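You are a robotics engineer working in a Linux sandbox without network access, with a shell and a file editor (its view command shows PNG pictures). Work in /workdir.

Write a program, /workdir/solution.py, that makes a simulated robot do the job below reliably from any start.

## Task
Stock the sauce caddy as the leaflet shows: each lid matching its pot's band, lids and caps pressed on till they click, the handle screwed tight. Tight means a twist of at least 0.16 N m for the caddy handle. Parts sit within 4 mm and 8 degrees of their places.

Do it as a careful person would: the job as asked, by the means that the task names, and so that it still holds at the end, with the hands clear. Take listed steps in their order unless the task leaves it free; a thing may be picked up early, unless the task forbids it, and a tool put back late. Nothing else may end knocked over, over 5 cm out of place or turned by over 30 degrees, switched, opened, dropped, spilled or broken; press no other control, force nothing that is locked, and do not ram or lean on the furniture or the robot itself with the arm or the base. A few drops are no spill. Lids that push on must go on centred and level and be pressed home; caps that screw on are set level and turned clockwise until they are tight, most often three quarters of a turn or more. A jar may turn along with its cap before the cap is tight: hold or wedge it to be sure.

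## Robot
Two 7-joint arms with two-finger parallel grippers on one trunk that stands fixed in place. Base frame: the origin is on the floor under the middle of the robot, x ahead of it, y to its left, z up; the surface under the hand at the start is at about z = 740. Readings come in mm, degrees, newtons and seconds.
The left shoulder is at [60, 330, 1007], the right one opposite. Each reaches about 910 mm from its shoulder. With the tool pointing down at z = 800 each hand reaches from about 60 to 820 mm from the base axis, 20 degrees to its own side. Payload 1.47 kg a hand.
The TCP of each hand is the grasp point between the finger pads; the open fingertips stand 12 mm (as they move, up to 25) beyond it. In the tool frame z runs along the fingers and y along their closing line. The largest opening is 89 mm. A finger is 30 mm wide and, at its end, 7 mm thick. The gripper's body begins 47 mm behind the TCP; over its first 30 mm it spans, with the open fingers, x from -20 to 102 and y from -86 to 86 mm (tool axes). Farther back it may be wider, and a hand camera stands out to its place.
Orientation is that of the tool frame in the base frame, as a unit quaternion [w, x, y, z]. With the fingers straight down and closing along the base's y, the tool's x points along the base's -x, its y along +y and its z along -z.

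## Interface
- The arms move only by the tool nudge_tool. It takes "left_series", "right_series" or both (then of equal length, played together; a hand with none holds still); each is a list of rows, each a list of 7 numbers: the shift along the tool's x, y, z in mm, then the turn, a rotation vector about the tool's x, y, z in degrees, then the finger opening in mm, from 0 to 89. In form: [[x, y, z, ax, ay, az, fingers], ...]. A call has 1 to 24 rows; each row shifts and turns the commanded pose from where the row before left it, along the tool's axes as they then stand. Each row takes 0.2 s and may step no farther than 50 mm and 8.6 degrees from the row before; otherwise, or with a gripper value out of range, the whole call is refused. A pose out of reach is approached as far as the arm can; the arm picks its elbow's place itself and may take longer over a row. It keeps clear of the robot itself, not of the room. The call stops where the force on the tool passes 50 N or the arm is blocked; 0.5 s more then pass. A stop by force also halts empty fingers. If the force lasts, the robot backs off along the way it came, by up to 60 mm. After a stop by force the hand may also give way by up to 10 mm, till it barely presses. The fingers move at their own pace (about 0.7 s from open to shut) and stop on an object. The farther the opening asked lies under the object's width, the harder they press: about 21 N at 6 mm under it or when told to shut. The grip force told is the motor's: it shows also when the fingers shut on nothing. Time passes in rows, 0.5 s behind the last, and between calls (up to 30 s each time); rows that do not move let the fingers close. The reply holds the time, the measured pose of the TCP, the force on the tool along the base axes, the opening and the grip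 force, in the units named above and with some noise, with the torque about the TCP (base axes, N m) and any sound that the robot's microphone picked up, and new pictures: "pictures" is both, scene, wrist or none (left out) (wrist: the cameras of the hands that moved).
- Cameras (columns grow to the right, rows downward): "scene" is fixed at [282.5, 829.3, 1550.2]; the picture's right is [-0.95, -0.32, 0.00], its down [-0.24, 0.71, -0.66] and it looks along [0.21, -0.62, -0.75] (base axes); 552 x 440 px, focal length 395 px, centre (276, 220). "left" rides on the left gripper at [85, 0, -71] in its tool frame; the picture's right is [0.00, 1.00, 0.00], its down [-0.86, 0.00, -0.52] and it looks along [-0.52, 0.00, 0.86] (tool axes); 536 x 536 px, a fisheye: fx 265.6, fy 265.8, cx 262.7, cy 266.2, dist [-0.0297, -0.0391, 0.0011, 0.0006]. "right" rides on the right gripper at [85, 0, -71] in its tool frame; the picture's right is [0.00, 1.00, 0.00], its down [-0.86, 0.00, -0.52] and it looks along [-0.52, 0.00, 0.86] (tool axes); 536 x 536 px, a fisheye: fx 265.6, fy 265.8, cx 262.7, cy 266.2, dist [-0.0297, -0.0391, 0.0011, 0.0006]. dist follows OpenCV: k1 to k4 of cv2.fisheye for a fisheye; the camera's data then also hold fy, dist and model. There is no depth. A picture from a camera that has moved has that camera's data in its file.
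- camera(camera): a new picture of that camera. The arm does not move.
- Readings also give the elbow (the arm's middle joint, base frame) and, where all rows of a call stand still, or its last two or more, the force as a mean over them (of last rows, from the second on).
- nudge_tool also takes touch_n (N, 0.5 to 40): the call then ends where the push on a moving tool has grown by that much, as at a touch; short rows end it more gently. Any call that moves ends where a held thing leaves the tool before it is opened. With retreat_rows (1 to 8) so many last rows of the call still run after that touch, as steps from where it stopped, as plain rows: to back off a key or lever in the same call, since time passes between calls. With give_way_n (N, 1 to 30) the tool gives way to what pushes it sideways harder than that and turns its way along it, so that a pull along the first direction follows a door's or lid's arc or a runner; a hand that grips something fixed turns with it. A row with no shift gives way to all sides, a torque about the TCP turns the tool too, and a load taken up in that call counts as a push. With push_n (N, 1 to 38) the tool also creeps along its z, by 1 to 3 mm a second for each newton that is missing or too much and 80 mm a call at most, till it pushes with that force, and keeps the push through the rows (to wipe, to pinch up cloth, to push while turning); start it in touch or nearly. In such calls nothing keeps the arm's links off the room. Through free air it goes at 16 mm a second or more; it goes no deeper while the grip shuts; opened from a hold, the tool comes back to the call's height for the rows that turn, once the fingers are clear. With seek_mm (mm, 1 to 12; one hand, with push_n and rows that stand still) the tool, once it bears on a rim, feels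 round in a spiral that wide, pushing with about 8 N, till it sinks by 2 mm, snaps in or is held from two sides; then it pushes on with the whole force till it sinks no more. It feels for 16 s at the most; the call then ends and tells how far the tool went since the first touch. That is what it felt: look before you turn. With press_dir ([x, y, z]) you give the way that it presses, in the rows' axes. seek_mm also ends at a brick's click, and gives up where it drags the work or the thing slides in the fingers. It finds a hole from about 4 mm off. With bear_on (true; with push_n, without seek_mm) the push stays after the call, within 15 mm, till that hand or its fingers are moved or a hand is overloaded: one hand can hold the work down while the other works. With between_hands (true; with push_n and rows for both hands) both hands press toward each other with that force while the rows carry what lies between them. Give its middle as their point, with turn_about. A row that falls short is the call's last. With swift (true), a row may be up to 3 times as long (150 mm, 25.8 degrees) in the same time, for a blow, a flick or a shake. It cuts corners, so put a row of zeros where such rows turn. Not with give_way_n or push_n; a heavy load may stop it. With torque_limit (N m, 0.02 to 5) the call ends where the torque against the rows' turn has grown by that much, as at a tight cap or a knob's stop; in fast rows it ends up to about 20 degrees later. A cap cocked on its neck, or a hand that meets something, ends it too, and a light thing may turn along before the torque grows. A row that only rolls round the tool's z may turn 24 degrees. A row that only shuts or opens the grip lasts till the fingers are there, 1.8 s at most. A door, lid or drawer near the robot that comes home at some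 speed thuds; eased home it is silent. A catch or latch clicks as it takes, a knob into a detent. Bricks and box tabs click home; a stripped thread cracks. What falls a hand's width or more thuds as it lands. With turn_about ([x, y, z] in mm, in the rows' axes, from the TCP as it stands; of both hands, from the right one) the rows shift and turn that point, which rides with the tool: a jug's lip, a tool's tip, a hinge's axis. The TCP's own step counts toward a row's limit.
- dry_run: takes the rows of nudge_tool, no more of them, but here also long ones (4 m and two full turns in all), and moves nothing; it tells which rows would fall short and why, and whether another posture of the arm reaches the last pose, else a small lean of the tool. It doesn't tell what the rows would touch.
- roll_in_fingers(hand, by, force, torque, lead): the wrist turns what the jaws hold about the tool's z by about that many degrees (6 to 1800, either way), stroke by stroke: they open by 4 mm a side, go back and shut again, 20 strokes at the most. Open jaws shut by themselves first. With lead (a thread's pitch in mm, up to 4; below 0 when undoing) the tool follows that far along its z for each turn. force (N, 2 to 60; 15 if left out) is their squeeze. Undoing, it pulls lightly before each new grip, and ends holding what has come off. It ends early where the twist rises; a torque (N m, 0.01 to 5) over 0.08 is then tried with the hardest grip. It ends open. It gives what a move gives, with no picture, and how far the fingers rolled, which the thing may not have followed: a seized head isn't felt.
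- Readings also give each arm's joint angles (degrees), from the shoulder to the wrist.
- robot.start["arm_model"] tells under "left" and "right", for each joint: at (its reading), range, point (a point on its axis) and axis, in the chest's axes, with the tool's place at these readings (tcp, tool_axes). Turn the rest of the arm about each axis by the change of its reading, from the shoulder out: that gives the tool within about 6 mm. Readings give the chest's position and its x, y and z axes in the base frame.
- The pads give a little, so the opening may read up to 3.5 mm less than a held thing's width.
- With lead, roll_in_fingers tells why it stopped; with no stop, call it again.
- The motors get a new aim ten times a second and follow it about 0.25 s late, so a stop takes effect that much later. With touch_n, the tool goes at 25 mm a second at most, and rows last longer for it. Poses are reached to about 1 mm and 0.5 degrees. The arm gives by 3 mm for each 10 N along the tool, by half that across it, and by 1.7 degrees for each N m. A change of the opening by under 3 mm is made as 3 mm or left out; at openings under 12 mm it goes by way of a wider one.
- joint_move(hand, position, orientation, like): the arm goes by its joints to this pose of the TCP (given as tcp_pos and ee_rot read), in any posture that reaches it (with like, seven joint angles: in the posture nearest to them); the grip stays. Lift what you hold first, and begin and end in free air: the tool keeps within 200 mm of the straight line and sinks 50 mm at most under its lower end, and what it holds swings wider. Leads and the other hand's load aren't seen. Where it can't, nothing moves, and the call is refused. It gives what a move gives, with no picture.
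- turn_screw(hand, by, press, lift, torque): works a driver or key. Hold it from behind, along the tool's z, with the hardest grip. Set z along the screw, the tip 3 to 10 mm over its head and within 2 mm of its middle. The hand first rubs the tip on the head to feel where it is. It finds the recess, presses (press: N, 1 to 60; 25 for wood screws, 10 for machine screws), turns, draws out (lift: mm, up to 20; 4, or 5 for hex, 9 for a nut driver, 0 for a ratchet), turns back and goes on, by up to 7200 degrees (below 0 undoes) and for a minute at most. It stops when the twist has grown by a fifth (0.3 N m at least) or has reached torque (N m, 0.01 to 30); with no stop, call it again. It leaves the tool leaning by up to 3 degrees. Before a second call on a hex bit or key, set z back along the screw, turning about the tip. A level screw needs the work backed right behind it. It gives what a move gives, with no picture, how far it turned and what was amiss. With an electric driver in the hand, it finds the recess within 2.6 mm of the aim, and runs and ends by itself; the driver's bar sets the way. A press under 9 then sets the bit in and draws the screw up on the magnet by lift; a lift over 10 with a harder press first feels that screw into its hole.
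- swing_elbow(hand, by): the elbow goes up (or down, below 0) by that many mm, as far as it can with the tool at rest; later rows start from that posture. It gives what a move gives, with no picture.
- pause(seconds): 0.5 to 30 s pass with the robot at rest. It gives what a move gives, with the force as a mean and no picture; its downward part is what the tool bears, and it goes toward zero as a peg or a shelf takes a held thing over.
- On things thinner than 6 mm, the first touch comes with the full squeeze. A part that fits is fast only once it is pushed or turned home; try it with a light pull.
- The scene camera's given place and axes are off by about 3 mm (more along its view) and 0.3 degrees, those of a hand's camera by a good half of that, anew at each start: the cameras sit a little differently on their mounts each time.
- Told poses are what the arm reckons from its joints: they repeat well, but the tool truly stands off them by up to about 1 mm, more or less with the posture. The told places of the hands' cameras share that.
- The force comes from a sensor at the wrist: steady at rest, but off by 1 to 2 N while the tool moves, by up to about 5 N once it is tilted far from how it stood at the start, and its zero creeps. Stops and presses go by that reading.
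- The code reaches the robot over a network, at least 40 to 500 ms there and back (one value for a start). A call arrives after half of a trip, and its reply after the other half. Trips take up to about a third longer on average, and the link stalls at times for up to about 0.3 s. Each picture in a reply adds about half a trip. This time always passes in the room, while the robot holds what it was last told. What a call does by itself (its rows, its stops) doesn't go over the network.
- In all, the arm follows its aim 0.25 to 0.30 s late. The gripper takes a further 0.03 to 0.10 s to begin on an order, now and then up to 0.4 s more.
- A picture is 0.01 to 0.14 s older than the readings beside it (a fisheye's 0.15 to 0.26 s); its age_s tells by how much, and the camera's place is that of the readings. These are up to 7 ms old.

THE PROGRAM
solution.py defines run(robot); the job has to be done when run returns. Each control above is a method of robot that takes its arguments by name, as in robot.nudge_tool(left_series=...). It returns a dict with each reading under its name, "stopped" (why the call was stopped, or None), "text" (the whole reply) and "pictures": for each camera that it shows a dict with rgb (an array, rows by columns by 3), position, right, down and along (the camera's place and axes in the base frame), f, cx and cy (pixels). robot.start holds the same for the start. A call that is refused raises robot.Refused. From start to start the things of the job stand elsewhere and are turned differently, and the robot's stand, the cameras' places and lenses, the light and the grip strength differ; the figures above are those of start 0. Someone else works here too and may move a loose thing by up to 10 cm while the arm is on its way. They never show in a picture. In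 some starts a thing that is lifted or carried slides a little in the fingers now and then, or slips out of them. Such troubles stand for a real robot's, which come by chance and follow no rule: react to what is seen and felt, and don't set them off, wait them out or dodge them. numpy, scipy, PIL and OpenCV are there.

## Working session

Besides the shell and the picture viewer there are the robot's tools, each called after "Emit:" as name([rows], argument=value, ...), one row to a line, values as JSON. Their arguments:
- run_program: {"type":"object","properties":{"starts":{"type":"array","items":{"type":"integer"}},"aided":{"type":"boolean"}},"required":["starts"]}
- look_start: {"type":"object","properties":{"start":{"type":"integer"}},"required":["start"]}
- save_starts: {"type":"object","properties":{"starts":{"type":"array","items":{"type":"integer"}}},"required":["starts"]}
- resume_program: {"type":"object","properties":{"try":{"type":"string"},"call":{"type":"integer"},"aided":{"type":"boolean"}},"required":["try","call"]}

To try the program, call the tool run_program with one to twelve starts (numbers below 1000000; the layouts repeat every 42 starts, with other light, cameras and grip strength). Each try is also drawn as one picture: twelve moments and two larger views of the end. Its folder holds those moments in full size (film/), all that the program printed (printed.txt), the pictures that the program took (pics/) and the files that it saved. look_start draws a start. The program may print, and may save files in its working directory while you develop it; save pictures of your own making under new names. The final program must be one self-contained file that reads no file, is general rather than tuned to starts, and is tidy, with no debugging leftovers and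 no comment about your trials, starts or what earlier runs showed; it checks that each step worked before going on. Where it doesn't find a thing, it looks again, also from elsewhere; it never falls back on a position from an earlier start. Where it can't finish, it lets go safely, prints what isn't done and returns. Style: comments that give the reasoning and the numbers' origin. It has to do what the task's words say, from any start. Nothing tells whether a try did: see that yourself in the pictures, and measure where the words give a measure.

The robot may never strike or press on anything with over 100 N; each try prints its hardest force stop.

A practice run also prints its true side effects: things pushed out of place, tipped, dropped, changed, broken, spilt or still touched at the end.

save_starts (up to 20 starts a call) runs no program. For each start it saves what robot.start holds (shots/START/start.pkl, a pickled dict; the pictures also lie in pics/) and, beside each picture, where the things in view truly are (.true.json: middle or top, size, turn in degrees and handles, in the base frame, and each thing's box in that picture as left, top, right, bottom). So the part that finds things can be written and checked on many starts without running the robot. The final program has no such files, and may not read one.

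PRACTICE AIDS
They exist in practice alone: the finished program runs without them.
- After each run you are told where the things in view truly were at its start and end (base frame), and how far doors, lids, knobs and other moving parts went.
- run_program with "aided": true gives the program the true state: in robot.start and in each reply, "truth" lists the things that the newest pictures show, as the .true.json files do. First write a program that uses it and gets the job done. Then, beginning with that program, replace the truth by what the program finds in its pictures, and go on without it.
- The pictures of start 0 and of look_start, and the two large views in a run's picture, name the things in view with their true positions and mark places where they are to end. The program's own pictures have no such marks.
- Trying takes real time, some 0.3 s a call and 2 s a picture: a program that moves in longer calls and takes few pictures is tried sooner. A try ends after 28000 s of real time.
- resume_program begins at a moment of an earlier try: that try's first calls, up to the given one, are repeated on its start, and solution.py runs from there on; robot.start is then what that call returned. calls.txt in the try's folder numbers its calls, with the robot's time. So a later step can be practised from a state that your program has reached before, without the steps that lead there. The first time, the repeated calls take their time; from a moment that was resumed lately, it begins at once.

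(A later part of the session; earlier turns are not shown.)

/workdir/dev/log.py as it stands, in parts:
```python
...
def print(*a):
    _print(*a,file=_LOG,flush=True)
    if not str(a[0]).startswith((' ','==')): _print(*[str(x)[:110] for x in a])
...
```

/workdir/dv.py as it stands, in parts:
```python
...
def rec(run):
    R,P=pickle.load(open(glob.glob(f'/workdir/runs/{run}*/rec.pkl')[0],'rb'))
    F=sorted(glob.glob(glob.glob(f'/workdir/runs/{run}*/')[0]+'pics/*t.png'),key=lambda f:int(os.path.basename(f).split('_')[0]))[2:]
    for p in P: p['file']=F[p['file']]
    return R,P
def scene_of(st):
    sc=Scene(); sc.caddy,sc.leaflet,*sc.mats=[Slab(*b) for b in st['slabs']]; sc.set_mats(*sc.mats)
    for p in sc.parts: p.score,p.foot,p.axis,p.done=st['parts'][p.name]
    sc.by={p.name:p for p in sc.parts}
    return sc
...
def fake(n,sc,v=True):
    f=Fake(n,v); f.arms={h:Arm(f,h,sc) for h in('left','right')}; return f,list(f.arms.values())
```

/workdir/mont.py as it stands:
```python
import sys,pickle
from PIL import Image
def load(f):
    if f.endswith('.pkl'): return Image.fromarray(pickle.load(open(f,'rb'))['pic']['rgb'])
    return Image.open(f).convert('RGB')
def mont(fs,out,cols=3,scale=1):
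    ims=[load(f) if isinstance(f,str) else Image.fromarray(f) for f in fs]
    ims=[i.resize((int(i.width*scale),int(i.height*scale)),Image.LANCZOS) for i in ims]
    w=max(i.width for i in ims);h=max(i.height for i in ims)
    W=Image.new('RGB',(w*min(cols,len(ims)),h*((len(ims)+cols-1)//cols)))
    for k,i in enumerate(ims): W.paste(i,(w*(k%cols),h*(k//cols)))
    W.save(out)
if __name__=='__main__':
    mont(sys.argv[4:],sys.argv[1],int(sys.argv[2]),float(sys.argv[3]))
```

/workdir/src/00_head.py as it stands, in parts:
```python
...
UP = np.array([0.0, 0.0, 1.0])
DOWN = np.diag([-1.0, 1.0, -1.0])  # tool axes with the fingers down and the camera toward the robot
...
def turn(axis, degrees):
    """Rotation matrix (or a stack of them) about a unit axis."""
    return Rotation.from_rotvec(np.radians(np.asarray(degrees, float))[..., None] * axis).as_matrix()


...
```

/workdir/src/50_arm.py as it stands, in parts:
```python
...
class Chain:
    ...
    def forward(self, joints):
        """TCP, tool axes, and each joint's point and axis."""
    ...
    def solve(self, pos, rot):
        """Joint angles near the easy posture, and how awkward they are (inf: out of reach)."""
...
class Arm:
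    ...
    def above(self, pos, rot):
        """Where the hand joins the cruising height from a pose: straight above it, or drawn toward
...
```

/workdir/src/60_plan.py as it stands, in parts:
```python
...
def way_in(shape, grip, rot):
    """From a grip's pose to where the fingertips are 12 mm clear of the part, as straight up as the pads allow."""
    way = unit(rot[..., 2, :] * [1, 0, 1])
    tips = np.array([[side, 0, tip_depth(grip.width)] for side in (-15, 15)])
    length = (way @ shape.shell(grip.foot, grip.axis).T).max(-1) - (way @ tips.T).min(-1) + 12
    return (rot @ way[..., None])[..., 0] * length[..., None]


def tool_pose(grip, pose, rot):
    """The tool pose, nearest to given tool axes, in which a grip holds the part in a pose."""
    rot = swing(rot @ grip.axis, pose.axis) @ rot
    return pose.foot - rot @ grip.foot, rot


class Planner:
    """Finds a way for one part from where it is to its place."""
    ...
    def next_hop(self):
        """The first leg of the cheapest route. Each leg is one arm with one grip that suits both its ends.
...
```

```bash
cd /workdir && cat src/60_plan.py src/15_parts.py; cat dev/log.py; cat lg.sh
```

```text
# ---------------------------------------------------------------- choosing grips

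Pose = namedtuple("Pose", "foot axis")
Grip = namedtuple("Grip", "foot axis width cost")  # a part's pose in the tool frame, and its width between the pads
Hop = namedtuple("Hop", "arm grip take leave target")  # take, leave: the tool's axes; no target: to the part's place

# How far above a part's foot the fingers may end, the best first: on its widest stretch, and clear of the caddy's plate.
GRIP_HEIGHTS = {POT: (21, 28, 6), LID: (2.5,), SHAKER: (26, 38, 5), CRUET: (34, 20, 3, 81), CAP: (3, -6), HANDLE: (110, 55, 0)}


def opening_for(part):
    """6 mm of room for each finger: several times the error of a close look."""
    return 2 * (part.shape.radius + 6)


def grips_for(shape, bite):
    """Grips across the part's axis. At a slant of 0 the fingers point at its top, at 90 at its side."""
    grips = []
    for slant in (0, 12, -12, 24, -24, 36, -36, 55, -55, 72, -72, 90, -90, 108, -108, 125, -125, -140):
        sin, cos = np.abs(level(slant)[1::-1])
        axis = level(slant - 90)[[0, 2, 1]]
        for rank, height in enumerate(GRIP_HEIGHTS[shape]):
            radius = shape.radius_at(height + np.arange(25)).max()
            # The tips, 30 mm wide, reach past the axis, but stay 2.5 mm off a table that the part lies on.
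            depth = 15 if abs(slant) < 30 else min(15, (min(max(radius, 12) - 2.5, bite) - 15 * cos) / sin)
            foot = UP * (tip_depth(2 * radius) - depth) - axis * (height + depth * cos * (abs(slant) < 90) + 15 * sin)
            if shape.distance(BODY, foot, axis).min() > 4 and shape.distance(hand_points(2 * radius), foot, axis).min() > -0.5:
                grips.append(Grip(foot, axis, 2 * radius, rank / 2 + abs(slant) / 40))
    if shape in (LID, CAP):  # they are so short that, upside down, they are taken just as from the top
        grips = [grip for grip in grips if grip.axis[2] < 0.1]
        grips += [Grip(foot + axis * shape.height, -axis, width, cost + 2) for foot, axis, width, cost in grips if axis[2] < -0.1]
    return grips


def presses_for(shape):
    """Ways to put the shut fingertips on the middle of a part's top: flat, or one edge where the hand has to lean."""
    presses = []
    for slant in (0, 12, -12, 24, -24):
        axis = level(slant - 90)[[0, 2, 1]]
        presses.append(Grip(np.array([-14 * np.sign(slant), 0, tip_depth(0)]) - axis * shape.height, axis, 0, abs(slant) / 6))
    return presses


def way_in(shape, grip, rot):
    """From a grip's pose to where the fingertips are 12 mm clear of the part, as straight up as the pads allow."""
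    way = unit(rot[..., 2, :] * [1, 0, 1])
    tips = np.array([[side, 0, tip_depth(grip.width)] for side in (-15, 15)])
    length = (way @ shape.shell(grip.foot, grip.axis).T).max(-1) - (way @ tips.T).min(-1) + 12
    return (rot @ way[..., None])[..., 0] * length[..., None]


def tool_pose(grip, pose, rot):
    """The tool pose, nearest to given tool axes, in which a grip holds the part in a pose."""
    rot = swing(rot @ grip.axis, pose.axis) @ rot
    return pose.foot - rot @ grip.foot, rot


class Planner:
    """Finds a way for one part from where it is to its place."""

    def __init__(self, scene, arms, part, cramped=False):
        """Where room is short, a shallow bite lets the hand roll about a lying part, and it may come closer to things."""
        self.scene, self.arms, self.part = scene, arms, part
        self.grips = grips_for(part.shape, 4.5 if cramped else 25)
        self.margin = -2 if cramped else 2.5

    def options(self, pose, grips):
        """For each arm and grip, the cost of the best side to come from (inf: none will do) and the tool axes for it."""
        sides = level(np.arange(0, 360, 15))[:, :2] @ np.array(across(pose.axis))
        frames = np.stack([sides, np.cross(sides, pose.axis), np.broadcast_to(-pose.axis, sides.shape)], -1)
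        rots = np.array([frames @ turn(level(90), 90 + heading(grip.axis[::2])) for grip in grips])
        lean, roll = angle(rots[..., 2], -UP), np.abs(90 - angle(rots[..., 1], UP))
        # Beyond 58 degrees of lean the wrist would come near the table.
        costs = np.where((lean < 58) & (roll < 25), lean / 40 + roll / 10, np.inf)
        ends = np.zeros((*costs.shape, 2, 3))
        for grip, rot, cost, end in zip(grips, rots, costs, ends):
            good = np.flatnonzero(np.isfinite(cost + grip.cost))
            cost += grip.cost
            if not len(good):
                continue
            pos, out = pose.foot - rot[good] @ grip.foot, way_in(self.part.shape, grip, rot[good])
            points = placed(hand_points(grip.width, opening_for(self.part) if grip.width else 0), pos, rot[good])
            surfaces, things = self.scene.clearance(np.concatenate([points, points[:, ::3] + out[:, None] / 2], 1), self.part)
            clear = (surfaces > 1.2) & (things > self.margin) & ~self.arms[0].crowded(points[:, ::3])
            cost[good] += np.where(clear, np.maximum(10 - things, 0) / 4, np.inf)
            end[good] = np.stack([pos, pos + out], 1)
        costs = np.array([costs] * len(self.arms))
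        good = np.isfinite(costs[0])
        for arm, cost in zip(self.arms, costs):
            if good.any():
                cost[good] += 0.5 * arm.chain.solve(ends[good], rots[good].repeat(2, 0))[1].reshape(-1, 2).max(1)
        return costs.min(-1), rots[np.arange(len(grips)), costs.argmin(-1)]

    def stopovers(self, axes, count):
        """Poses with these axes on free spots of the mats, those nearest to the arms first."""
        shape, poses = self.part.shape, []
        for mat in self.scene.mats:
            spots = mat.world([(x, y, 5) for x in (-115, -55, 5, 65) for y in (-80, 0, 80)])
            spots = spots[np.argsort(norm(spots[:, :2] - [430, 0]))]
            for axis in axes:
                shell = shape.shell(-axis * shape.height / 2, axis)
                middles = spots - UP * shell[:, 2].min()
                points = middles[:, None] + shell
                room = np.minimum(self.scene.clearance(points, self.part)[1], 30) * mat.covers(points, -8).all(1)
                poses += [Pose(middles[i] - axis * shape.height / 2, axis) for i in np.argsort(-room, kind="stable")[:count] if room[i] > 12]
        return poses

    def next_hop(self):
        """The first leg of the cheapest route. Each leg is one arm with one grip that suits both its ends.
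        Stopovers are tried upright first; lying ones serve to turn a part that is awkward to get at."""
        part, grips = self.part, self.grips
        # A part goes into its place under a nearly upright hand. The handle is turned about the tool's axis;
        # a lid or cap has to have stood upright before, where it shows which way up it is.
        limit = 1 if part.shape is HANDLE else 25 if part.base else 40
        slants = [angle(grip.axis, -UP) for grip in grips]
        last = [grip._replace(cost=grip.cost + (slant / 12 if slant < limit else np.inf)) for grip, slant in zip(grips, slants)]
        poses = [None, Pose(part.foot, part.axis)]
        tables = [self.options(Pose(self.scene.seat(part), UP), last), self.options(poses[1], grips)]
        for axes, count, enough in (([], 0, 6), ([UP], 5, np.inf), (level(np.arange(0, 360, 45)), 2, np.inf)):
            poses += self.stopovers(axes, count)
            tables += [self.options(pose, grips) for pose in poses[len(tables):]]
            costs = np.array([cost for cost, _ in tables])
            legs = (costs[:, None] + costs).min((2, 3))
            rest = np.append(0, np.full(len(poses) - 1, np.inf))  # from each stopover on, with 4 for stopping there
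            for _ in range(3):
                rest[2:] = 4 + (legs[2:] + rest).min(1)
            if (legs[1] + rest).min() < enough:
                end = (legs[1] + rest).argmin()
                return self._hop(tables[1], tables[end], poses[end])
        return None

    def hop_away(self, point):
        """A leg that takes the part out of the way of a hand at that point."""
        here = self.options(Pose(self.part.foot, self.part.axis), self.grips)
        poses = self.stopovers([UP], 8) + self.stopovers(level(np.arange(0, 360, 90)), 3)
        hops = (self._hop(here, self.options(pose, self.grips), pose) for pose in poses if norm(pose.foot - point) > 150)
        return next(filter(None, hops), None) if np.isfinite(here[0]).any() else None

    def _hop(self, here, there, target):
        costs = here[0] + there[0]
        best = np.unravel_index(costs.argmin(), costs.shape)
        return Hop(self.arms[best[0]], self.grips[best[1]], here[1][best], there[1][best], target) if costs[best] < np.inf else None

    def best(self, pose, grips):
        """The arm, grip and tool axes that suit the part best in a pose."""
        costs, rots = self.options(pose, grips)
        arm, grip = np.unravel_index(costs.argmin(), costs.shape)
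        if np.isinf(costs[arm, grip]):
            raise Trouble("it is out of reach")
        return self.arms[arm], grips[grip], rots[arm, grip]
class Part:
    """A loose part: what it looks like, where it belongs and where it was last seen."""

    def __init__(self, name, shape, colours, place, base=None):
        self.name, self.shape, self.colours = name, shape, colours
        self.place = np.array([*place, 0.0])  # in the caddy's frame, whose x runs along its long side
        self.base = base  # the pot or cruet that a lid or cap goes on
        self.score, self.foot, self.axis = 0, None, UP
        self.laid = UP  # its axis when it last left the fingers
        self.ruled_out = []  # places where something else was taken for it
        self.done = False

    @property
    def middle(self):
        return self.foot + self.axis * self.shape.height / 2

    def swap_ends(self):
        self.foot, self.axis = self.foot + self.axis * self.shape.height, -self.axis


def parts_in_order():
    """The leaflet's steps and its plan of the caddy. Colours are medians taken from pictures."""
    pots, lids, cruets, caps = [], [], [], []
    for name, place, glass, band, contents, lid in (
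            ("carrot", (-111, -72), (139, 88, 68), (160, 80, 35), (178, 81, 28), (188, 95, 34)),
            ("celery", (-37, -72), (95, 112, 76), (42, 85, 45), (104, 134, 63), (43, 104, 53)),
            ("onion", (37, -72), (125, 125, 120), (130, 131, 134), (156, 152, 143), (185, 186, 189)),
            ("garlic", (111, -72), (131, 120, 82), (150, 130, 38), (159, 141, 83), (195, 165, 36)),
            ("tomato", (-111, 2), (112, 60, 63), (120, 32, 30), (145, 35, 34), (152, 29, 29)),
            ("walnut", (111, 2), (79, 64, 55), (67, 50, 38), (95, 65, 42), (92, 62, 46))):
        pots.append(Part(name + " pot", POT, (glass, band, contents), place))
        lids.append(Part(name + " lid", LID, (lid,), place, pots[-1]))
    steel = (115, 115, 119)
    shakers = [Part("salt shaker", SHAKER, ((125, 128, 125), steel), (-45, 74)),
               Part("pepper shaker", SHAKER, ((23, 27, 26), steel), (45, 74))]
    for name, place, glass, cap in (("oil", (-111, 74), (130, 110, 26), (175, 135, 55)),
                                    ("vinegar", (111, 74), (47, 23, 27), (32, 33, 35))):
        cruets.append(Part(name + " cruet", CRUET, (glass,), place))
        caps.append(Part(name + " cap", CAP, (cap, 0.3 * np.array(cap) + 4), place, cruets[-1]))
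    return pots + lids + shakers + cruets + caps + [Part("handle", HANDLE, ((68, 47, 38), (125, 92, 28)), (0, 2))]
import pickle,time,zlib
np.set_printoptions(precision=1,suppress=True,linewidth=200)
_REC=[];_T0=time.time();_TR={}
_TN={'orange pot lid':'carrot lid','green pot lid':'celery lid','white pot lid':'onion lid','yellow pot lid':'garlic lid','red pot lid':'tomato lid','brown pot lid':'walnut lid','small salt shaker':'salt shaker','small pepper shaker':'pepper shaker'}
_N=[0,0];_PICS=[];_S=[None]
def _pack(v):
    if not hasattr(v,'n'): v.n=len(_PICS); _PICS.append(dict(file=v._f,pic={k:x for k,x in v.picture.items() if k!='rgb'},p=v.tcp,w=v._w,eye=v.eye,axes=v.axes))
    return v.n
def _wrap(cls,name):
    def deco(f):
        orig=getattr(cls,name); setattr(cls,name,lambda self,*a,**k:f(orig,self,*a,**k))
    return deco
def _state(sc): return dict(slabs=[(b.middle,b.axes,b.half) for b in [sc.caddy,sc.leaflet]+sc.mats],parts={p.name:(p.score,p.foot,p.axis,p.done) for p in sc.parts})
def _tr(p):
    t=_TR.get(p.name)
    return '' if t is None or p.foot is None else f" err {p.middle-t['centre']} ttilt {t['tilt']}"
@_wrap(View,'__init__')
def _(o,s,pic,tcp,w,m): s._w=w; o(s,pic,tcp,w,m)
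@_wrap(Arm,'view')
def _(o,s): v=o(s); v._f=_N[1]-1; return v
@_wrap(Arm,'note')
def _(o,s,r):
    _N[0]+=r is not s.robot.start; _N[1]+=r is not s.robot.start and bool(r.get('pictures'))
    for t in r.get('truth') or []: _TR[_TN.get(t['name'],t['name'])]=t
    x=o(s,r)
    if r.get('heard'): print('      heard',r['heard'],'#',_N[0])
    if x and 'as much as was asked' not in x: print('      STOP #',_N[0],x)
    return x
@_wrap(Arm,'play')
def _(o,s,rows,**k):
    x=o(s,rows,**k); g=_S[0] and _S[0].grip
    if set(k)-{'pictures'} or norm(s.force)>4:
        print('      ',','.join(k),'stop' if x else '', 'tcp',s.pos,'foot',g and s.pos+s.rot@g.foot,'F',s.force,'T',(s.torque*100).round(),'w',s.width)
        if 'seek_mm' in k: print('      ',[l for l in s.reply['text'].split('\n') if not l.startswith(('left','right','chest','time'))])
    return x
@_wrap(Scene,'refit')
def _(o,s,p,views,th):
    st=_state(s); old=p.middle,p.score; x=o(s,p,views,th)
    if th or not x:
        _REC.append(('refit',p.name,[_pack(v) for v in views],st,(p.foot,p.axis),_TR.get(p.name)))
        print(f'   refit[{len(_REC)-1}] {p.name} {x} {old[1]:.2f}->{p.score:.2f} foot {p.foot} tilt {angle(p.axis,UP):.0f} moved {norm(p.middle-old[0]):.1f}'+_tr(p))
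    return x
@_wrap(Scene,'identify')
def _(o,s,parts,views,*a):
    _REC.append(('identify',[p.name for p in parts],[_pack(v) for v in views],_state(s),a[:2])); x=o(s,parts,views,*a)
    if not parts: return x
    print(f'   identify[{len(_REC)-1}]','; '.join(f'{p.name} {p.score:.2f} {None if p.foot is None else p.middle.astype(int)} {angle(p.axis,UP):.0f}' for p in parts),'MISSING' if x else '',*[p.name for p in x]); return x
@_wrap(Planner,'next_hop')
def _(o,s):
    h=o(s)
    if not h: _REC.append(('nohop',s.part.name,0,_state(s.scene))); print(f'   NOHOP[{len(_REC)-1}]'); return h
    print(f'   hop {h.arm.name} slant {90+heading(h.grip.axis[::2]):.0f} w {h.grip.width:.0f} foot {h.grip.foot} lean {angle(h.take[:,2],-UP):.0f}->{angle(h.leave[:,2],-UP):.0f} to',h.target and (h.target.foot,h.target.axis)); return h
@_wrap(Stocker,'pick')
def _(o,s,p,*h):
    o(s,p,*h); print('   picked',s.grip.foot,f'{90+heading(s.grip.axis[::2]):.1f} w',s.grip.width)
@_wrap(Matcher,'polish')
def _(o,s,f,a,**k):
    r=o(s,f,a,**k)
    if len(s.views)<3: print(f'        polish n{len(s.views)} {r.score:.2f} d {r.foot-f} a {angle(a,r.axis):.1f}')
    return r
@_wrap(Stocker,'check_grip')
def _(o,s,p):
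    arm=s.arm; g=s.grip; v=o(s,p); t=_TR.get(p.name); _REC.append(('grip',p.name,[_pack(v)],tuple(g),tuple(s.grip),t))
    print(f'   grip[{len(_REC)-1}] d {s.grip.foot-g.foot} da {np.degrees(s.grip.axis-g.axis)}',t and arm.pos+arm.rot@(s.grip.foot+s.grip.axis*p.shape.height/2)-t['centre'] if t else ''); return v
@_wrap(Scene,'fit_caddy')
def _(o,s,*a,**k):
    r=o(s,*a,**k); print(f'        caddy {r[0]:.2f}',r[1].middle[:2],f'{heading(r[1].axes[:,0]):.2f}',r[2].round(2).tolist() or ''); return r
@_wrap(Stocker,'aim')
def _(o,s,*a):
    p,views=a[-2:]; b=s.scene.seat(p); _REC.append(('aim',p.name,[_pack(v) for v in views],_state(s.scene),tuple(s.grip))); r=o(s,*a); print(f'   aim[{len(_REC)-1}]',r,'d',r-b,_tr(p.base) if p.base else ''); return r
@_wrap(Stocker,'glance')
def _(o,s,p):
    st=_state(s.scene); f=p.foot; x=o(s,p); _REC.append(('glance',p.name,[_pack(s.arm.view())],st)); print(f'   glance[{len(_REC)-1}]',x,p.foot-f,_tr(p)); return x
@_wrap(Stocker,'drag')
def _(o,s,p): print('   DRAG'); o(s,p)
@_wrap(Stocker,'find_caddy')
def _(o,s): c=s.scene.caddy; o(s); print('   FINDCADDY',s.scene.caddy.middle-c.middle,angle(c.axes[:,0],s.scene.caddy.axes[:,0]))
@_wrap(Stocker,'screw')
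def _(o,s,p):
    r=s.arm.robot; f=r.roll_in_fingers
    def g(**k): x=f(**k); print('   rolled',x.get('fingers rolled'),x[k['hand']+'_tcp_pos']); return x
    r.roll_in_fingers=g; o(s,p)
@_wrap(Stocker,'stock')
def _(o,s,p,*a):
    _S[0]=s; print(f'== {p.name} call {_N[0]} t {time.time()-_T0:.0f} cpu {time.process_time():.0f}')
    _REC.append(('stock',p.name,_N[0],_state(s.scene),[a.mount for a in s.arms])); return o(s,p,*a)
_run=run
_print=print
_LOG=open('log.txt','w')
def print(*a):
    _print(*a,file=_LOG,flush=True)
    if not str(a[0]).startswith((' ','==')): _print(*[str(x)[:110] for x in a])
def run(robot):
    try: _run(robot)
    finally:
        pickle.dump((_REC,_PICS),open('rec.pkl','wb')); print('END',_N[0],time.time()-_T0,time.process_time())
#!/bin/bash
# lg.sh RUN_start "from regex" "to regex" : compact log
awk -v a="$2" -v b="$3" '$0~a{f=1} f&&$0~b{exit} f' runs/$1/log.txt | grep -v "^        " | sed 's/touch_n stop tcp \[[^]]*\]/ts/;s/  */ /g;s/\[ /[/g;s/ \]/]/g;s/array//g;s/the commanded pose.*//' | cut -c1-150
```

```bash
cd /workdir && ./lg.sh 024_start93 "== walnut pot" "== carrot lid" | head -40; ls runs/024_start93; grep -n "short" runs/024_start93/calls.txt | head
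```

```text
== walnut pot call 194 t 560 cpu 70
 refit[50] walnut pot True 0.42->0.41 foot [234. -288.3 747.3] tilt 20 moved 1.4 err [-1.9 -0.6 -0.3] ttilt 21
 hop left slant -12 w 49 foot [8.1 0. 45.8] lean 10->12 to None
walnut pot: the hand fell short of a pose
== walnut pot call 215 t 600 cpu 74
 FINDCADDY [0.1 0.5 0.] 0.11317975562688172
 refit[53] walnut pot True 0.41->0.41 foot [234.7 -287.9 747.5] tilt 21 moved 0.4 err [-1.5 -0.5 -0.1] ttilt 21
 hop left slant -12 w 49 foot [8.1 0. 45.8] lean 10->12 to None
walnut pot: the hand fell short of a pose
== walnut pot call 240 t 655 cpu 78
 FINDCADDY [0.2 0. 0.] 0.002875141921796886
 refit[56] walnut pot True 0.41->0.42 foot [234.4 -287.8 747.4] tilt 21 moved 0.2 err [-1.7 -0.5 -0.2] ttilt 21
 hop left slant -12 w 49 foot [8.1 0. 45.8] lean 10->12 to None
walnut pot: the hand fell short of a pose
== walnut pot call 265 t 711 cpu 83
 FINDCADDY [-0.1 -0.2 0.] 0.001496107198464734
 refit[59] walnut pot True 0.42->0.42 foot [234.4 -287.7 747.4] tilt 21 moved 0.1 err [-1.7 -0.4 -0.1] ttilt 21
 hop left slant -12 w 49 foot [8.1 0. 45.8] lean 10->12 to None
walnut pot: the hand fell short of a pose
== walnut pot call 290 t 767 cpu 87
 FINDCADDY [-0. 0.1 0.] 0.02688270488514293
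 refit[62] walnut pot True 0.42->0.41 foot [234.5 -287.6 747.4] tilt 21 moved 0.1 err [-1.6 -0.3 -0.2] ttilt 21
 hop left slant -12 w 49 foot [8.1 0. 45.8] lean 10->12 to None
walnut pot: the hand fell short of a pose
== walnut pot call 315 t 823 cpu 92
 FINDCADDY [-0.2 0.1 0.] 0.05067974585279118
 refit[65] walnut pot True 0.41->0.41 foot [234.6 -288. 747.5] tilt 21 moved 0.1 err [-1.5 -0.4 -0.1] ttilt 21
 hop left slant -12 w 49 foot [8.1 0. 45.8] lean 10->12 to None
walnut pot: the hand fell short of a pose
calls.txt
film
film.png
log.txt
pics
printed.txt
rec.pkl
solution.py
```

```bash
cd /workdir && cat src/40_scene.py
```

```text
# ---------------------------------------------------------------- the table and what stands on it


class Slab:
    """A box: a mat, the caddy's plate or the leaflet."""

    def __init__(self, middle, axes, half):
        self.middle, self.axes, self.half = np.array(middle, float), axes, np.array(half, float)

    def local(self, points):
        return (points - self.middle) @ self.axes

    def world(self, points):
        return self.middle + np.asarray(points, float) @ self.axes.T

    def distance(self, points):
        out = np.abs(self.local(points)) - self.half
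        return norm(np.maximum(out, 0)) + np.minimum(out.max(-1), 0)

    def covers(self, points, margin=0.0):
        return np.all(np.abs(self.local(points)[..., :2]) < self.half[:2] + margin, -1)


def caddy_at(x, y, yaw):
    return Slab((x, y, (TABLE + PLATE) / 2), turn(UP, yaw), (150, 108, (PLATE - TABLE) / 2))


def mat_at(x, y, yaw):
    return Slab((x, y, (TABLE + MAT) / 2), turn(UP, yaw), (160, 125, (MAT - TABLE) / 2))


def leaflet_at(x, y, yaw):
    """The leaflet, from the middle of its lower edge: 310 by 405 mm, leaning back by 31 degrees."""
    axes = turn(UP, yaw) @ turn(level(90), 31 - 90)
    return Slab(np.array([x, y, TABLE + 5]) + 155 * axes[:, 0], axes, (155, 203, 4))


def overhead(views, images, grid):
    """The views' images blended on a grid of points; the nearest camera counts most."""
    weights = [sample(view.free, view.project(grid)) / (norm(grid - view.eye) / 300) ** 6 for view in views]
    total = sum(weight * sample(image, view.project(grid)) for view, image, weight in zip(views, images, weights))
    return (total / (sum(weights) + 1e-4)).astype(np.float32)


def find_board(views, board_at, guess, rgb):
    """Fits a mat or the leaflet, starting far and wide around a guess (x, y, yaw). Sun and shade shift
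    their colours, but all along its rim such a board is less red than the wood beside it."""
    redness = [cv2.GaussianBlur(view.tones[..., 0], (0, 0), 1) for view in views]
    half = board_at(*guess).half * [1, 1, 0]
    rim = np.array([point for t in np.linspace(-0.9, 0.9, 12) for side in (-1, 1) for point in ((t, side, 0), (side, t, 0))])
    random, best = np.random.default_rng(0), np.array(guess, float)
    for size in np.geomspace(1, 0.02, 14):
        poses = np.vstack([best, best + random.normal(size=(120, 3)) * [60, 60, 12] * size])
        probes = rim * half + np.array([-1, 1])[:, None, None] * np.trunc(rim) * (1.5 + 60 * size)
        points = np.array([board_at(*pose).world(probes) for pose in poses])
        total, weights = 0, 1e-3
        for view, image in zip(views, redness):
            pixels = view.project(points)
            inside, outside = sample(image, pixels).transpose(1, 0, 2)
            weight = sample(view.free, pixels).min(1) / (norm(points[:, 0] - view.eye) / 300) ** 4
            total += weight * np.tanh((outside - inside) / 0.25) * (np.abs(inside - tone(rgb)[0] - 0.02) < 0.13)
            weights += weight
        scores = np.mean(total / weights, 1)
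        best = poses[scores.argmax()]
    return board_at(*best) if scores.max() > 0.08 else None


class Scene:
    """What is known of the things on the table."""

    def __init__(self):
        self.parts = parts_in_order()
        self.holes = [part for part in self.parts if part.shape in (POT, SHAKER, CRUET)]
        self.caddy, self.leaflet, self.table, self.shelf, self.mats = None, None, None, None, []

    def set_mats(self, left, right):
        """The mats lie along the table's edge, 40 mm from it. The table ends 160 mm beside the right
        one, where a shelf stands by the wall. Parts are sought as far back as the arms reach."""
        frame = mat_at(*right.middle[:2], heading(left.middle - right.middle) - 90)
        self.mats = [left, right]
        self.table = Slab(frame.world((95, 360, 0)), frame.axes, (295, 645, 0))
        self.shelf = Slab(frame.world((480, -590, 0)), frame.axes, (200, 300, 360))

    def others(self, *left_out):
        return [part for part in self.parts if part.foot is not None and part not in left_out]

    def loose(self):
        return [part for part in self.parts if not part.done]

    def top_of(self, part):
        """What shows of a part from above: its lid or cap, once that is on."""
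        return next((other for other in self.parts if other.base is part and other.done), part)

    def seat(self, part):
        """Where the part's foot belongs."""
        under = part.base.foot if part.base else self.caddy.world(part.place)
        return np.append(under[:2], SEATS[part.shape].rest)

    def in_place(self, part):
        return norm(part.foot - self.seat(part)) < 4 and angle(part.axis, UP) < 8

    def move_caddy(self, caddy):
        """Takes a newer fit of the caddy; what is in it goes along."""
        for part in self.parts:
            if part.done:
                part.foot = caddy.world(self.caddy.local(part.foot))
        self.caddy = caddy

    def ground(self, points):
        """The height of table, mat, caddy or stocked part under the points. Their edges are known to about 2 mm."""
        height = np.full(points.shape[:-1], TABLE)
        for mat in self.mats:
            height[mat.covers(points, -1)] = MAT
        inside = self.caddy.covers(points, -1)
        local = self.caddy.local(points[inside])[:, :2]
        in_hole = np.any([norm(local - part.place[:2]) < part.shape.radius + 4 for part in self.holes], 0)
        height[inside] = np.where(in_hole, HOLE_FLOOR, PLATE)
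        for part in self.parts:
            if part.done and len(local):
                z, r = part.shape.wall[::-1].T
                top = np.interp(norm(local - part.place[:2]) + 2, np.maximum.accumulate(r), z, right=-np.inf)
                height[inside] = np.maximum(height[inside], part.foot[2] + top)
        return height

    def search_caddy(self, views):
        """Tries every place and turn of the caddy's pattern: dark holes, or the parts that fill them."""
        cell, low, high = 4, (100, -400), (950, 550)
        brightness, marks = None, []
        for part in self.holes:
            top = self.top_of(part)
            if part.done:
                grid = plane_grid(low, high, top.foot[2] + 0.85 * top.shape.height, cell)
                mark = overhead(views, [view.likeness(top.colours[top.shape.skins[-1]]) for view in views], grid)
            else:
                if brightness is None:
                    brightness = overhead(views, [view.tones[..., 2] for view in views], plane_grid(low, high, PLATE, cell))
                mark = -brightness
            radius = part.shape.radius / cell
            ring = np.abs(np.hypot(*np.mgrid[-10:11, -10:11]) - radius - 2) < 0.7
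            mark = gaussian_filter(mark, 0.4 * radius) - percentile_filter(mark, 75, footprint=ring)
            marks.append(np.clip(mark, 0, 0.6))
        trials = []
        for yaw in np.arange(0, 360, 2):
            total = sum(np.roll(mark, -np.round(turn(UP, yaw) @ part.place / cell)[:2].astype(int), (0, 1))
                        for part, mark in zip(self.holes, marks))
            trials.append((total.max(), *(low + cell * np.array(np.unravel_index(total.argmax(), total.shape))), yaw))
        _, x, y, yaw = max(trials)
        if sum(part.done for part in self.holes) > 3:
            return self.fit_caddy(views, self.fit_stocked(views, (x, y, yaw)))
        # Half a turn changes little but the size of two holes, so the edges have to decide.
        return max((self.fit_caddy(views, caddy_at(x, y, yaw + flip)) for flip in (0, 180)), key=lambda fit: fit[0])

    def fit_stocked(self, views, best):
        """Refines the caddy's x, y and yaw by the parts that stand in it."""
        matchers = {top: Matcher(top, views) for top in map(self.top_of, self.holes) if top.done}
        random = np.random.default_rng(0)
        for size in np.geomspace(1, 0.05, 10):
            poses = np.vstack([best, best + random.normal(size=(40, 3)) * [4, 4, 2] * size])
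            scores = 0
            for top, matcher in matchers.items():
                feet = np.array([[*caddy_at(*pose).world(top.place)[:2], top.foot[2]] for pose in poses])
                scores += matcher.score(feet, np.tile(UP, (len(feet), 1)), size)
            best = poses[scores.argmax()]
        return caddy_at(*best)

    def fit_caddy(self, views, caddy, mount=None, focus=None):
        """Fits the rims of the empty holes and of the stud's flange, and with them the camera's mount where
        one is given; the rim of the part in focus counts most. Returns the share of the rims in view
        that agree, the caddy and the mount."""
        rays = level(np.arange(0, 360, 10))
        owners = [part for part in self.loose() if not part.base]
        centres = np.repeat([part.place + (RIMS[part.shape][1] - caddy.middle[2]) * UP for part in owners], len(rays), 0)
        spokes = np.concatenate([RIMS[part.shape][0] * rays for part in owners])
        on_hole = np.repeat([part in self.holes for part in owners], len(rays))
        counts = np.repeat([1 if focus in (None, part) else 0.25 for part in owners], len(rays))
        start = np.array([*caddy.middle[:2], heading(caddy.axes[:, 0]), *(() if mount is None else mount)])
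        spread = np.array([20, 20, 3, 2, 2, 2, 0.3, 0.3, 0.3])[:len(start)]
        frees = [view.free_of(self.others()) for view in views]

        def misses(state, edges):
            if mount is not None:
                for view in views:
                    view.remount(state[3:])
            world = caddy_at(*state[:3]).world(centres) + spokes
            return np.array([np.sum((view.project(world) - found) * normals, 1) for view, (normals, found) in zip(views, edges)])

        state = start
        for reach in (8, 5, 3, 2):
            caddy, edges, weights, visible = caddy_at(*state[:3]), [], [], []
            for view, free in zip(views, frees):
                pixels, normals, _ = view.trace(caddy.world(centres) + spokes, np.cross(UP, unit(spokes)), spokes)
                found, weight = view.seek_edges(pixels, normals, reach, free, on_hole)
                edges.append((normals, found))
                weights.append(weight * counts)
                visible.append(sample(free, pixels) * counts)
            state = least_squares(lambda x: np.append(3 * misses(x, edges) * weights, (x - start) / spread),
                                  state, loss="cauchy", f_scale=reach / 2, max_nfev=12).x
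        agree = np.sum((np.abs(misses(state, edges)) < 1) * (np.array(weights) > 0) * counts) / (np.sum(visible) + 3)
        return agree, caddy_at(*state[:3]), state[3:]

    def candidates(self, part, views, around, reach):
        """The best fit of a part at each patch of its colours in a square."""
        grid = plane_grid(around - reach, around + reach, MAT + min(part.shape.radius, 0.8 * part.shape.height), 3)
        grid = grid[self._likely(grid).any(1)]
        found = []
        for spot in Matcher(part, views).blobs(grid, self._likely) if len(grid) > 1 else []:
            matcher = Matcher(part, nearest_views(views, spot, 3))
            _, foot, axis = matcher.climb(*matcher.poses_at(spot), self.ground, keep=3, rounds=7)[0]
            middle = foot + axis * part.shape.height / 2
            score, foot, axis = matcher.climb(np.array([middle] * 2), np.array([axis, UP]), self.ground, rounds=7)[0]
            shown = sum(sample(view.free, view.project(part.shape.shell(foot, axis))).mean() for view in matcher.views)
            found.append(Sighting(score * min(1, 0.4 + 0.3 * shown) * self._likely(middle[None])[0] ** 0.3, foot, axis))
        return sorted(found, key=lambda sighting: -sighting.score)

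    def identify(self, parts, views, around, reach, least):
        """Gives each of these parts one of its candidates with at least that score, so that no two
        share a thing and the scores add up best. Returns the parts that got none."""
        things, scores = [], {}
        for row, part in enumerate(parts):
            for sighting in self.candidates(part, views, around, reach):
                middle = sighting.foot + sighting.axis * part.shape.height / 2
                if any(norm(middle - place) < 20 for place in part.ruled_out) or any(
                        other.shape.distance(middle, other.foot, other.axis) < 0 for other in self.others(*parts)):
                    continue
                column = next((i for i, thing in enumerate(things) if norm((thing - middle)[:2]) < 22), len(things))
                if column == len(things):
                    things.append(middle)
                scores.setdefault((row, column), sighting)
        table = np.zeros((len(parts), len(things) + len(parts)))
        for key, sighting in scores.items():
            table[key] = sighting.score - least
        missing = []
        for part, key in zip(parts, zip(*linear_sum_assignment(table, maximize=True))):
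            if table[key] > 0:
                part.score, part.foot, part.axis = scores[key]
            else:
                missing.append(part)
        return missing

    def refit(self, part, views, thorough):
        """Fits a part anew where it was last seen, if thorough in every attitude. Tells whether it is still there."""
        matcher = Matcher(part, views, self.others(part))
        half = part.shape.height / 2
        best = Sighting(0, part.foot, part.axis)
        for _ in range(1 + thorough):
            middle = best.foot + best.axis * half
            found = matcher.climb(middle[None], best.axis[None], self.ground)
            if thorough:
                found += matcher.climb(*matcher.poses_at(middle), self.ground, keep=6)[:3]
            best = max([best] + [matcher.polish(*pose) for _, *pose in found], key=lambda fit: fit.score + 0.02 * (fit.axis[2] > 0.99))
        if thorough:  # it may lean on another loose thing, higher than the ground would have it
            aloft = matcher.polish(*matcher.climb(best.foot[None] + best.axis * half, best.axis[None], rounds=16)[0][1:])
            best = aloft if aloft.score > best.score + 0.03 else best
        if best.score < max(SEEN, 0.6 * part.score):
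            return False
        part.score, foot, axis = best
        if angle(axis, UP) < 6:
            foot, axis = foot + (axis - UP) * half, UP
        shell = part.shape.shell(foot, axis)
        sunk = (self.ground(shell) - shell[:, 2]).max()
        _, part.foot, part.axis = matcher.polish(foot + UP * sunk * (abs(sunk) < 3), axis, shift=(3, 3, 0.01), lean=0.01)
        if part.base:  # the outline of a lid or cap does not tell its ends apart
            if part.shape is CAP and abs(part.axis[2]) > 0.7:
                part.laid = -UP if hollow_up(part, views) else UP
            if part.axis @ part.laid < -0.5:
                part.swap_ends()
        return True

    def _likely(self, points):
        """How readily a patch of colour counts as a part: not on the leaflet, the shelf or the floor.
        The caddy's holes look much like the dark parts."""
        local = self.leaflet.local(points)
        behind_leaflet = (local[..., 2] < 0) & (np.abs(local[..., 1]) < self.leaflet.half[1])
        in_the_open = self.table.covers(points) & ~behind_leaflet & ~self.shelf.covers(points, 60)
        return in_the_open * np.where(self.ground(points) == HOLE_FLOOR, 0.3, 1)

    def clearance(self, points, *left_out):
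        """For each of a stack of point sets: its least distance from the surfaces, and from the things on them."""
        local = self.leaflet.local(points)  # its prop fills the room behind it; 8 mm for the error of the fit
        surfaces, things = points[..., 2] - PLATE, np.maximum((np.abs(local[..., 1]) - self.leaflet.half[1] - 5), local[..., 2])
        things = np.maximum(things, local[..., 0] - self.leaflet.half[0]) - 8
        if self.shelf:
            things = np.minimum(things, self.shelf.distance(points))
        is_low = points[..., 2] < CRUISE + 50
        low = points[is_low]
        surfaces[is_low] = np.min([low[:, 2] - TABLE] + [slab.distance(low) for slab in self.mats + [self.caddy]], 0)
        gaps = things[is_low]
        for mat in self.mats[1:]:  # the right mat carries a small peg
            gaps = np.minimum(gaps, norm(low - mat.world((120, 0, 9))) - 8)
        for part in self.others(*left_out):
            near = np.flatnonzero(np.abs(low[:, 1] - part.middle[1]) < part.shape.size + 30)
            near = near[norm(low[near] - part.middle) < part.shape.size + 30]
            gaps[near] = np.minimum(gaps[near], part.shape.distance(low[near], part.foot, part.axis))
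        things[is_low] = gaps
        return surfaces.min(-1), things.min(-1)
```

```bash
cd /workdir && sed -n 205,217p runs/024_start93/calls.txt | cut -c1-420; sed -n 1,60p dv.py | cut -c1-220
```

```text
205 427.8 s nudge_tool
206 431.4 s nudge_tool
207 434.4 s joint_move
208 436.6 s nudge_tool
209 438.5 s nudge_tool
210 440.6 s nudge_tool
211 443.0 s nudge_tool
212 445.5 s nudge_tool
213 446.7 s nudge_tool
214 447.6 s nudge_tool
215 448.6 s nudge_tool
216 454.1 s joint_move
217 455.5 s nudge_tool
# dev helpers
import subprocess,glob,pickle,time,sys,os
os.environ.setdefault('OMP_NUM_THREADS','1'); os.environ.setdefault('OPENBLAS_NUM_THREADS','1')
for _f in sorted(glob.glob('/workdir/src/*.py')): exec(compile(open(_f).read(),_f,'exec'))
from mont import mont
np.set_printoptions(precision=2,suppress=True,linewidth=200)
def SV(pic,m=np.array([0,1,0,0,0,0.])):
    tool=np.array([pic[k] for k in('right','down','along')]).T@View.AXES
    return View(pic,pic['position']-tool@View.PLACE,89,m)
def shape_of(n): return LID if 'lid' in n else POT if 'pot' in n else CAP if 'cap' in n else CRUET if 'cruet' in n else SHAKER if 'shaker' in n else HANDLE
def untone(t):
    m=np.exp(t[2]); d=t[0]/.707; e=t[1]/.408; b=(3-e)/3; return np.round(m*np.array([(3-b+d)/2,(3-b-d)/2,b])).astype(int)
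def draw(v,shape,foot,axis,size=440,text=''):
    e=shape.edges(foot[None],axis[None],v.eye,True); m=e.length>0; px,n,_=v.trace(e.points[m],e.along[m],e.over[m])
    c=(px.min(0)+px.max(0))/2; r=(px.max(0)-px.min(0)).max()/2*1.15+8; s=size/2/r
    im=cv2.warpAffine((255*(v.picture['rgb']/255)**.7).astype(np.uint8),np.array([[s,0,size/2-s*c[0]],[0,s,size/2-s*c[1]]]),(size,size),flags=cv2.INTER_CUBIC)
    for p,d in zip((px-c)*s+size/2,n):
        cv2.circle(im,tuple(np.round(p).astype(int)),1 if size>200 else 0,(0,255,255),-1)
    if text: cv2.putText(im,text,(2,12),0,.42,(255,255,255),1)
    return im
TN={'orange pot lid':'carrot lid','green pot lid':'celery lid','white pot lid':'onion lid','yellow pot lid':'garlic lid','red pot lid':'tomato lid','brown pot lid':'walnut lid','small salt shaker':'salt shaker','small pe
def UV(d):
    if 'rgb' not in d['pic']: d['pic']['rgb']=cv2.imread(d['file'])[...,::-1].copy()
    tool=np.array([d['pic'][k] for k in('right','down','along')]).T@View.AXES
    m=np.r_[tool.T@(d['eye']-d['p'])-View.PLACE,turn_vector(View.AXES.T@d['axes']@tool)]
    return View(d['pic'],d['p'],d['w'],m)
def load(f):
    D=pickle.load(open(f,'rb')); sc=Scene(); sc.caddy,sc.leaflet,*sc.mats=[Slab(*b) for b in D['slabs']]; sc.set_mats(*sc.mats)
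    for p in sc.parts:
        if p.name in D['close']: c=D['close'][p.name]; p.foot,p.axis=c['foot'],c['axis']
    D['T']={TN.get(t['name'],t['name']):t for t in D['truth'] or []}
    return D,sc
def rec(run):
    R,P=pickle.load(open(glob.glob(f'/workdir/runs/{run}*/rec.pkl')[0],'rb'))
    F=sorted(glob.glob(glob.glob(f'/workdir/runs/{run}*/')[0]+'pics/*t.png'),key=lambda f:int(os.path.basename(f).split('_')[0]))[2:]
    for p in P: p['file']=F[p['file']]
    return R,P
def scene_of(st):
    sc=Scene(); sc.caddy,sc.leaflet,*sc.mats=[Slab(*b) for b in st['slabs']]; sc.set_mats(*sc.mats)
    for p in sc.parts: p.score,p.foot,p.axis,p.done=st['parts'][p.name]
    sc.by={p.name:p for p in sc.parts}
    return sc
def crop(v,pt,r,size=400):
    c=v.project(np.array(pt,float)); s=size/2/r
    return cv2.warpAffine((255*(v.picture['rgb']/255)**.7).astype(np.uint8),np.array([[s,0,size/2-s*c[0]],[0,s,size/2-s*c[1]]]),(size,size),flags=cv2.INTER_CUBIC)
class Fake:
    Refused=KeyError
    def __init__(s,n,verbose=True): s.start=pickle.load(open(f'/workdir/shots/{n%42}/start.pkl','rb')); s.r=dict(s.start,stopped=None); s.v=verbose; s.arms={}; s.log=[]
    def joint_move(s,hand,position,like,orientation):
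        if s.v: print('J',hand,np.array(position).round(),np.array(like).round())
        s.log.append((hand,np.array(s.r[hand+'_joint angles']),np.array(like)))
        s.r.update({hand+'_tcp_pos':position,hand+'_ee_rot':orientation,hand+'_joint angles':like}); return s.r
    def nudge_tool(s,**k):
        hand='left' if 'left_series' in k else 'right'; p=np.array(s.r[hand+'_tcp_pos']); R=Rotation.from_quat(np.roll(s.r[hand+'_ee_rot'],-1)).as_matrix()
        for r in k[hand+'_series']: p=p+R@r[:3]; R=R@Rotation.from_rotvec(r[3:6],degrees=True).as_matrix()
        j=s.arms[hand].chain.solve(p,R)[0][0]
        if s.v: print('L',hand,p.round(),j.round())
        s.r.update({hand+'_tcp_pos':p,hand+'_ee_rot':np.roll(Rotation.from_matrix(R).as_quat(),1),hand+'_joint angles':j}); return s.r
def fake(n,sc,v=True):
    f=Fake(n,v); f.arms={h:Arm(f,h,sc) for h in('left','right')}; return f,list(f.arms.values())
```

```bash
cd /workdir && cat > t20.py <<'E'
from dv import *
R,P=rec('024_start93')
st=[r for r in R if r[0]=='stock' and r[1]=='walnut pot'][1]
sc=scene_of(st[3]); f,arms=fake(9,sc)
p=sc.by['walnut pot']
h=Planner(sc,arms,p).next_hop()
pos,rot=tool_pose(h.grip,p,h.take)
print(h.arm.name,pos,rot)
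pos=pos+way_in(p.shape,h.grip,rot)
top=h.arm.above(pos,rot)
j,a=h.arm.chain.solve(top,rot); print(top,j,a)
print(h.arm.chain.forward(j)[2][0])
pk=np.array([330,-520,1060.]); j,a=arms[1].chain.solve(pk,turn(UP,180)@DOWN); print(j); print(arms[1].chain.forward(j)[2][0])
E
python3 t20.py; grep -n "refused\|REFUS" runs/024_start93/calls.txt runs/024_start93/log.txt | head
```

```text
left [ 219.46 -286.5   791.4 ] [[ 0.96  0.23  0.15]
 [ 0.25 -0.97 -0.08]
 [ 0.12  0.12 -0.99]]
[ 218.29 -281.66  881.75] [[79.03 31.04 -1.68 90.62 -8.2  52.15 96.3 ]] [0.04]
[[  59.77  329.82 1007.1 ]
 [  59.77  329.82 1007.1 ]
 [  88.59  181.52 1258.14]
 [  98.71  137.63 1231.11]
 [ 171.87 -186.4  1117.28]
 [ 171.87 -186.4  1117.28]
 [ 195.98 -269.35 1029.37]]
[[-35.14 -29.09  -0.   128.87  -0.    80.21 -35.12]]
[[  60.03 -330.18 1007.1 ]
 [  60.03 -330.18 1007.1 ]
 [ -56.52 -248.21 1263.17]
 [ -18.98 -274.56 1288.69]
 [ 267.89 -476.35 1306.78]
 [ 267.89 -476.35 1306.78]
 [ 330.06 -520.05 1209.8 ]]
```

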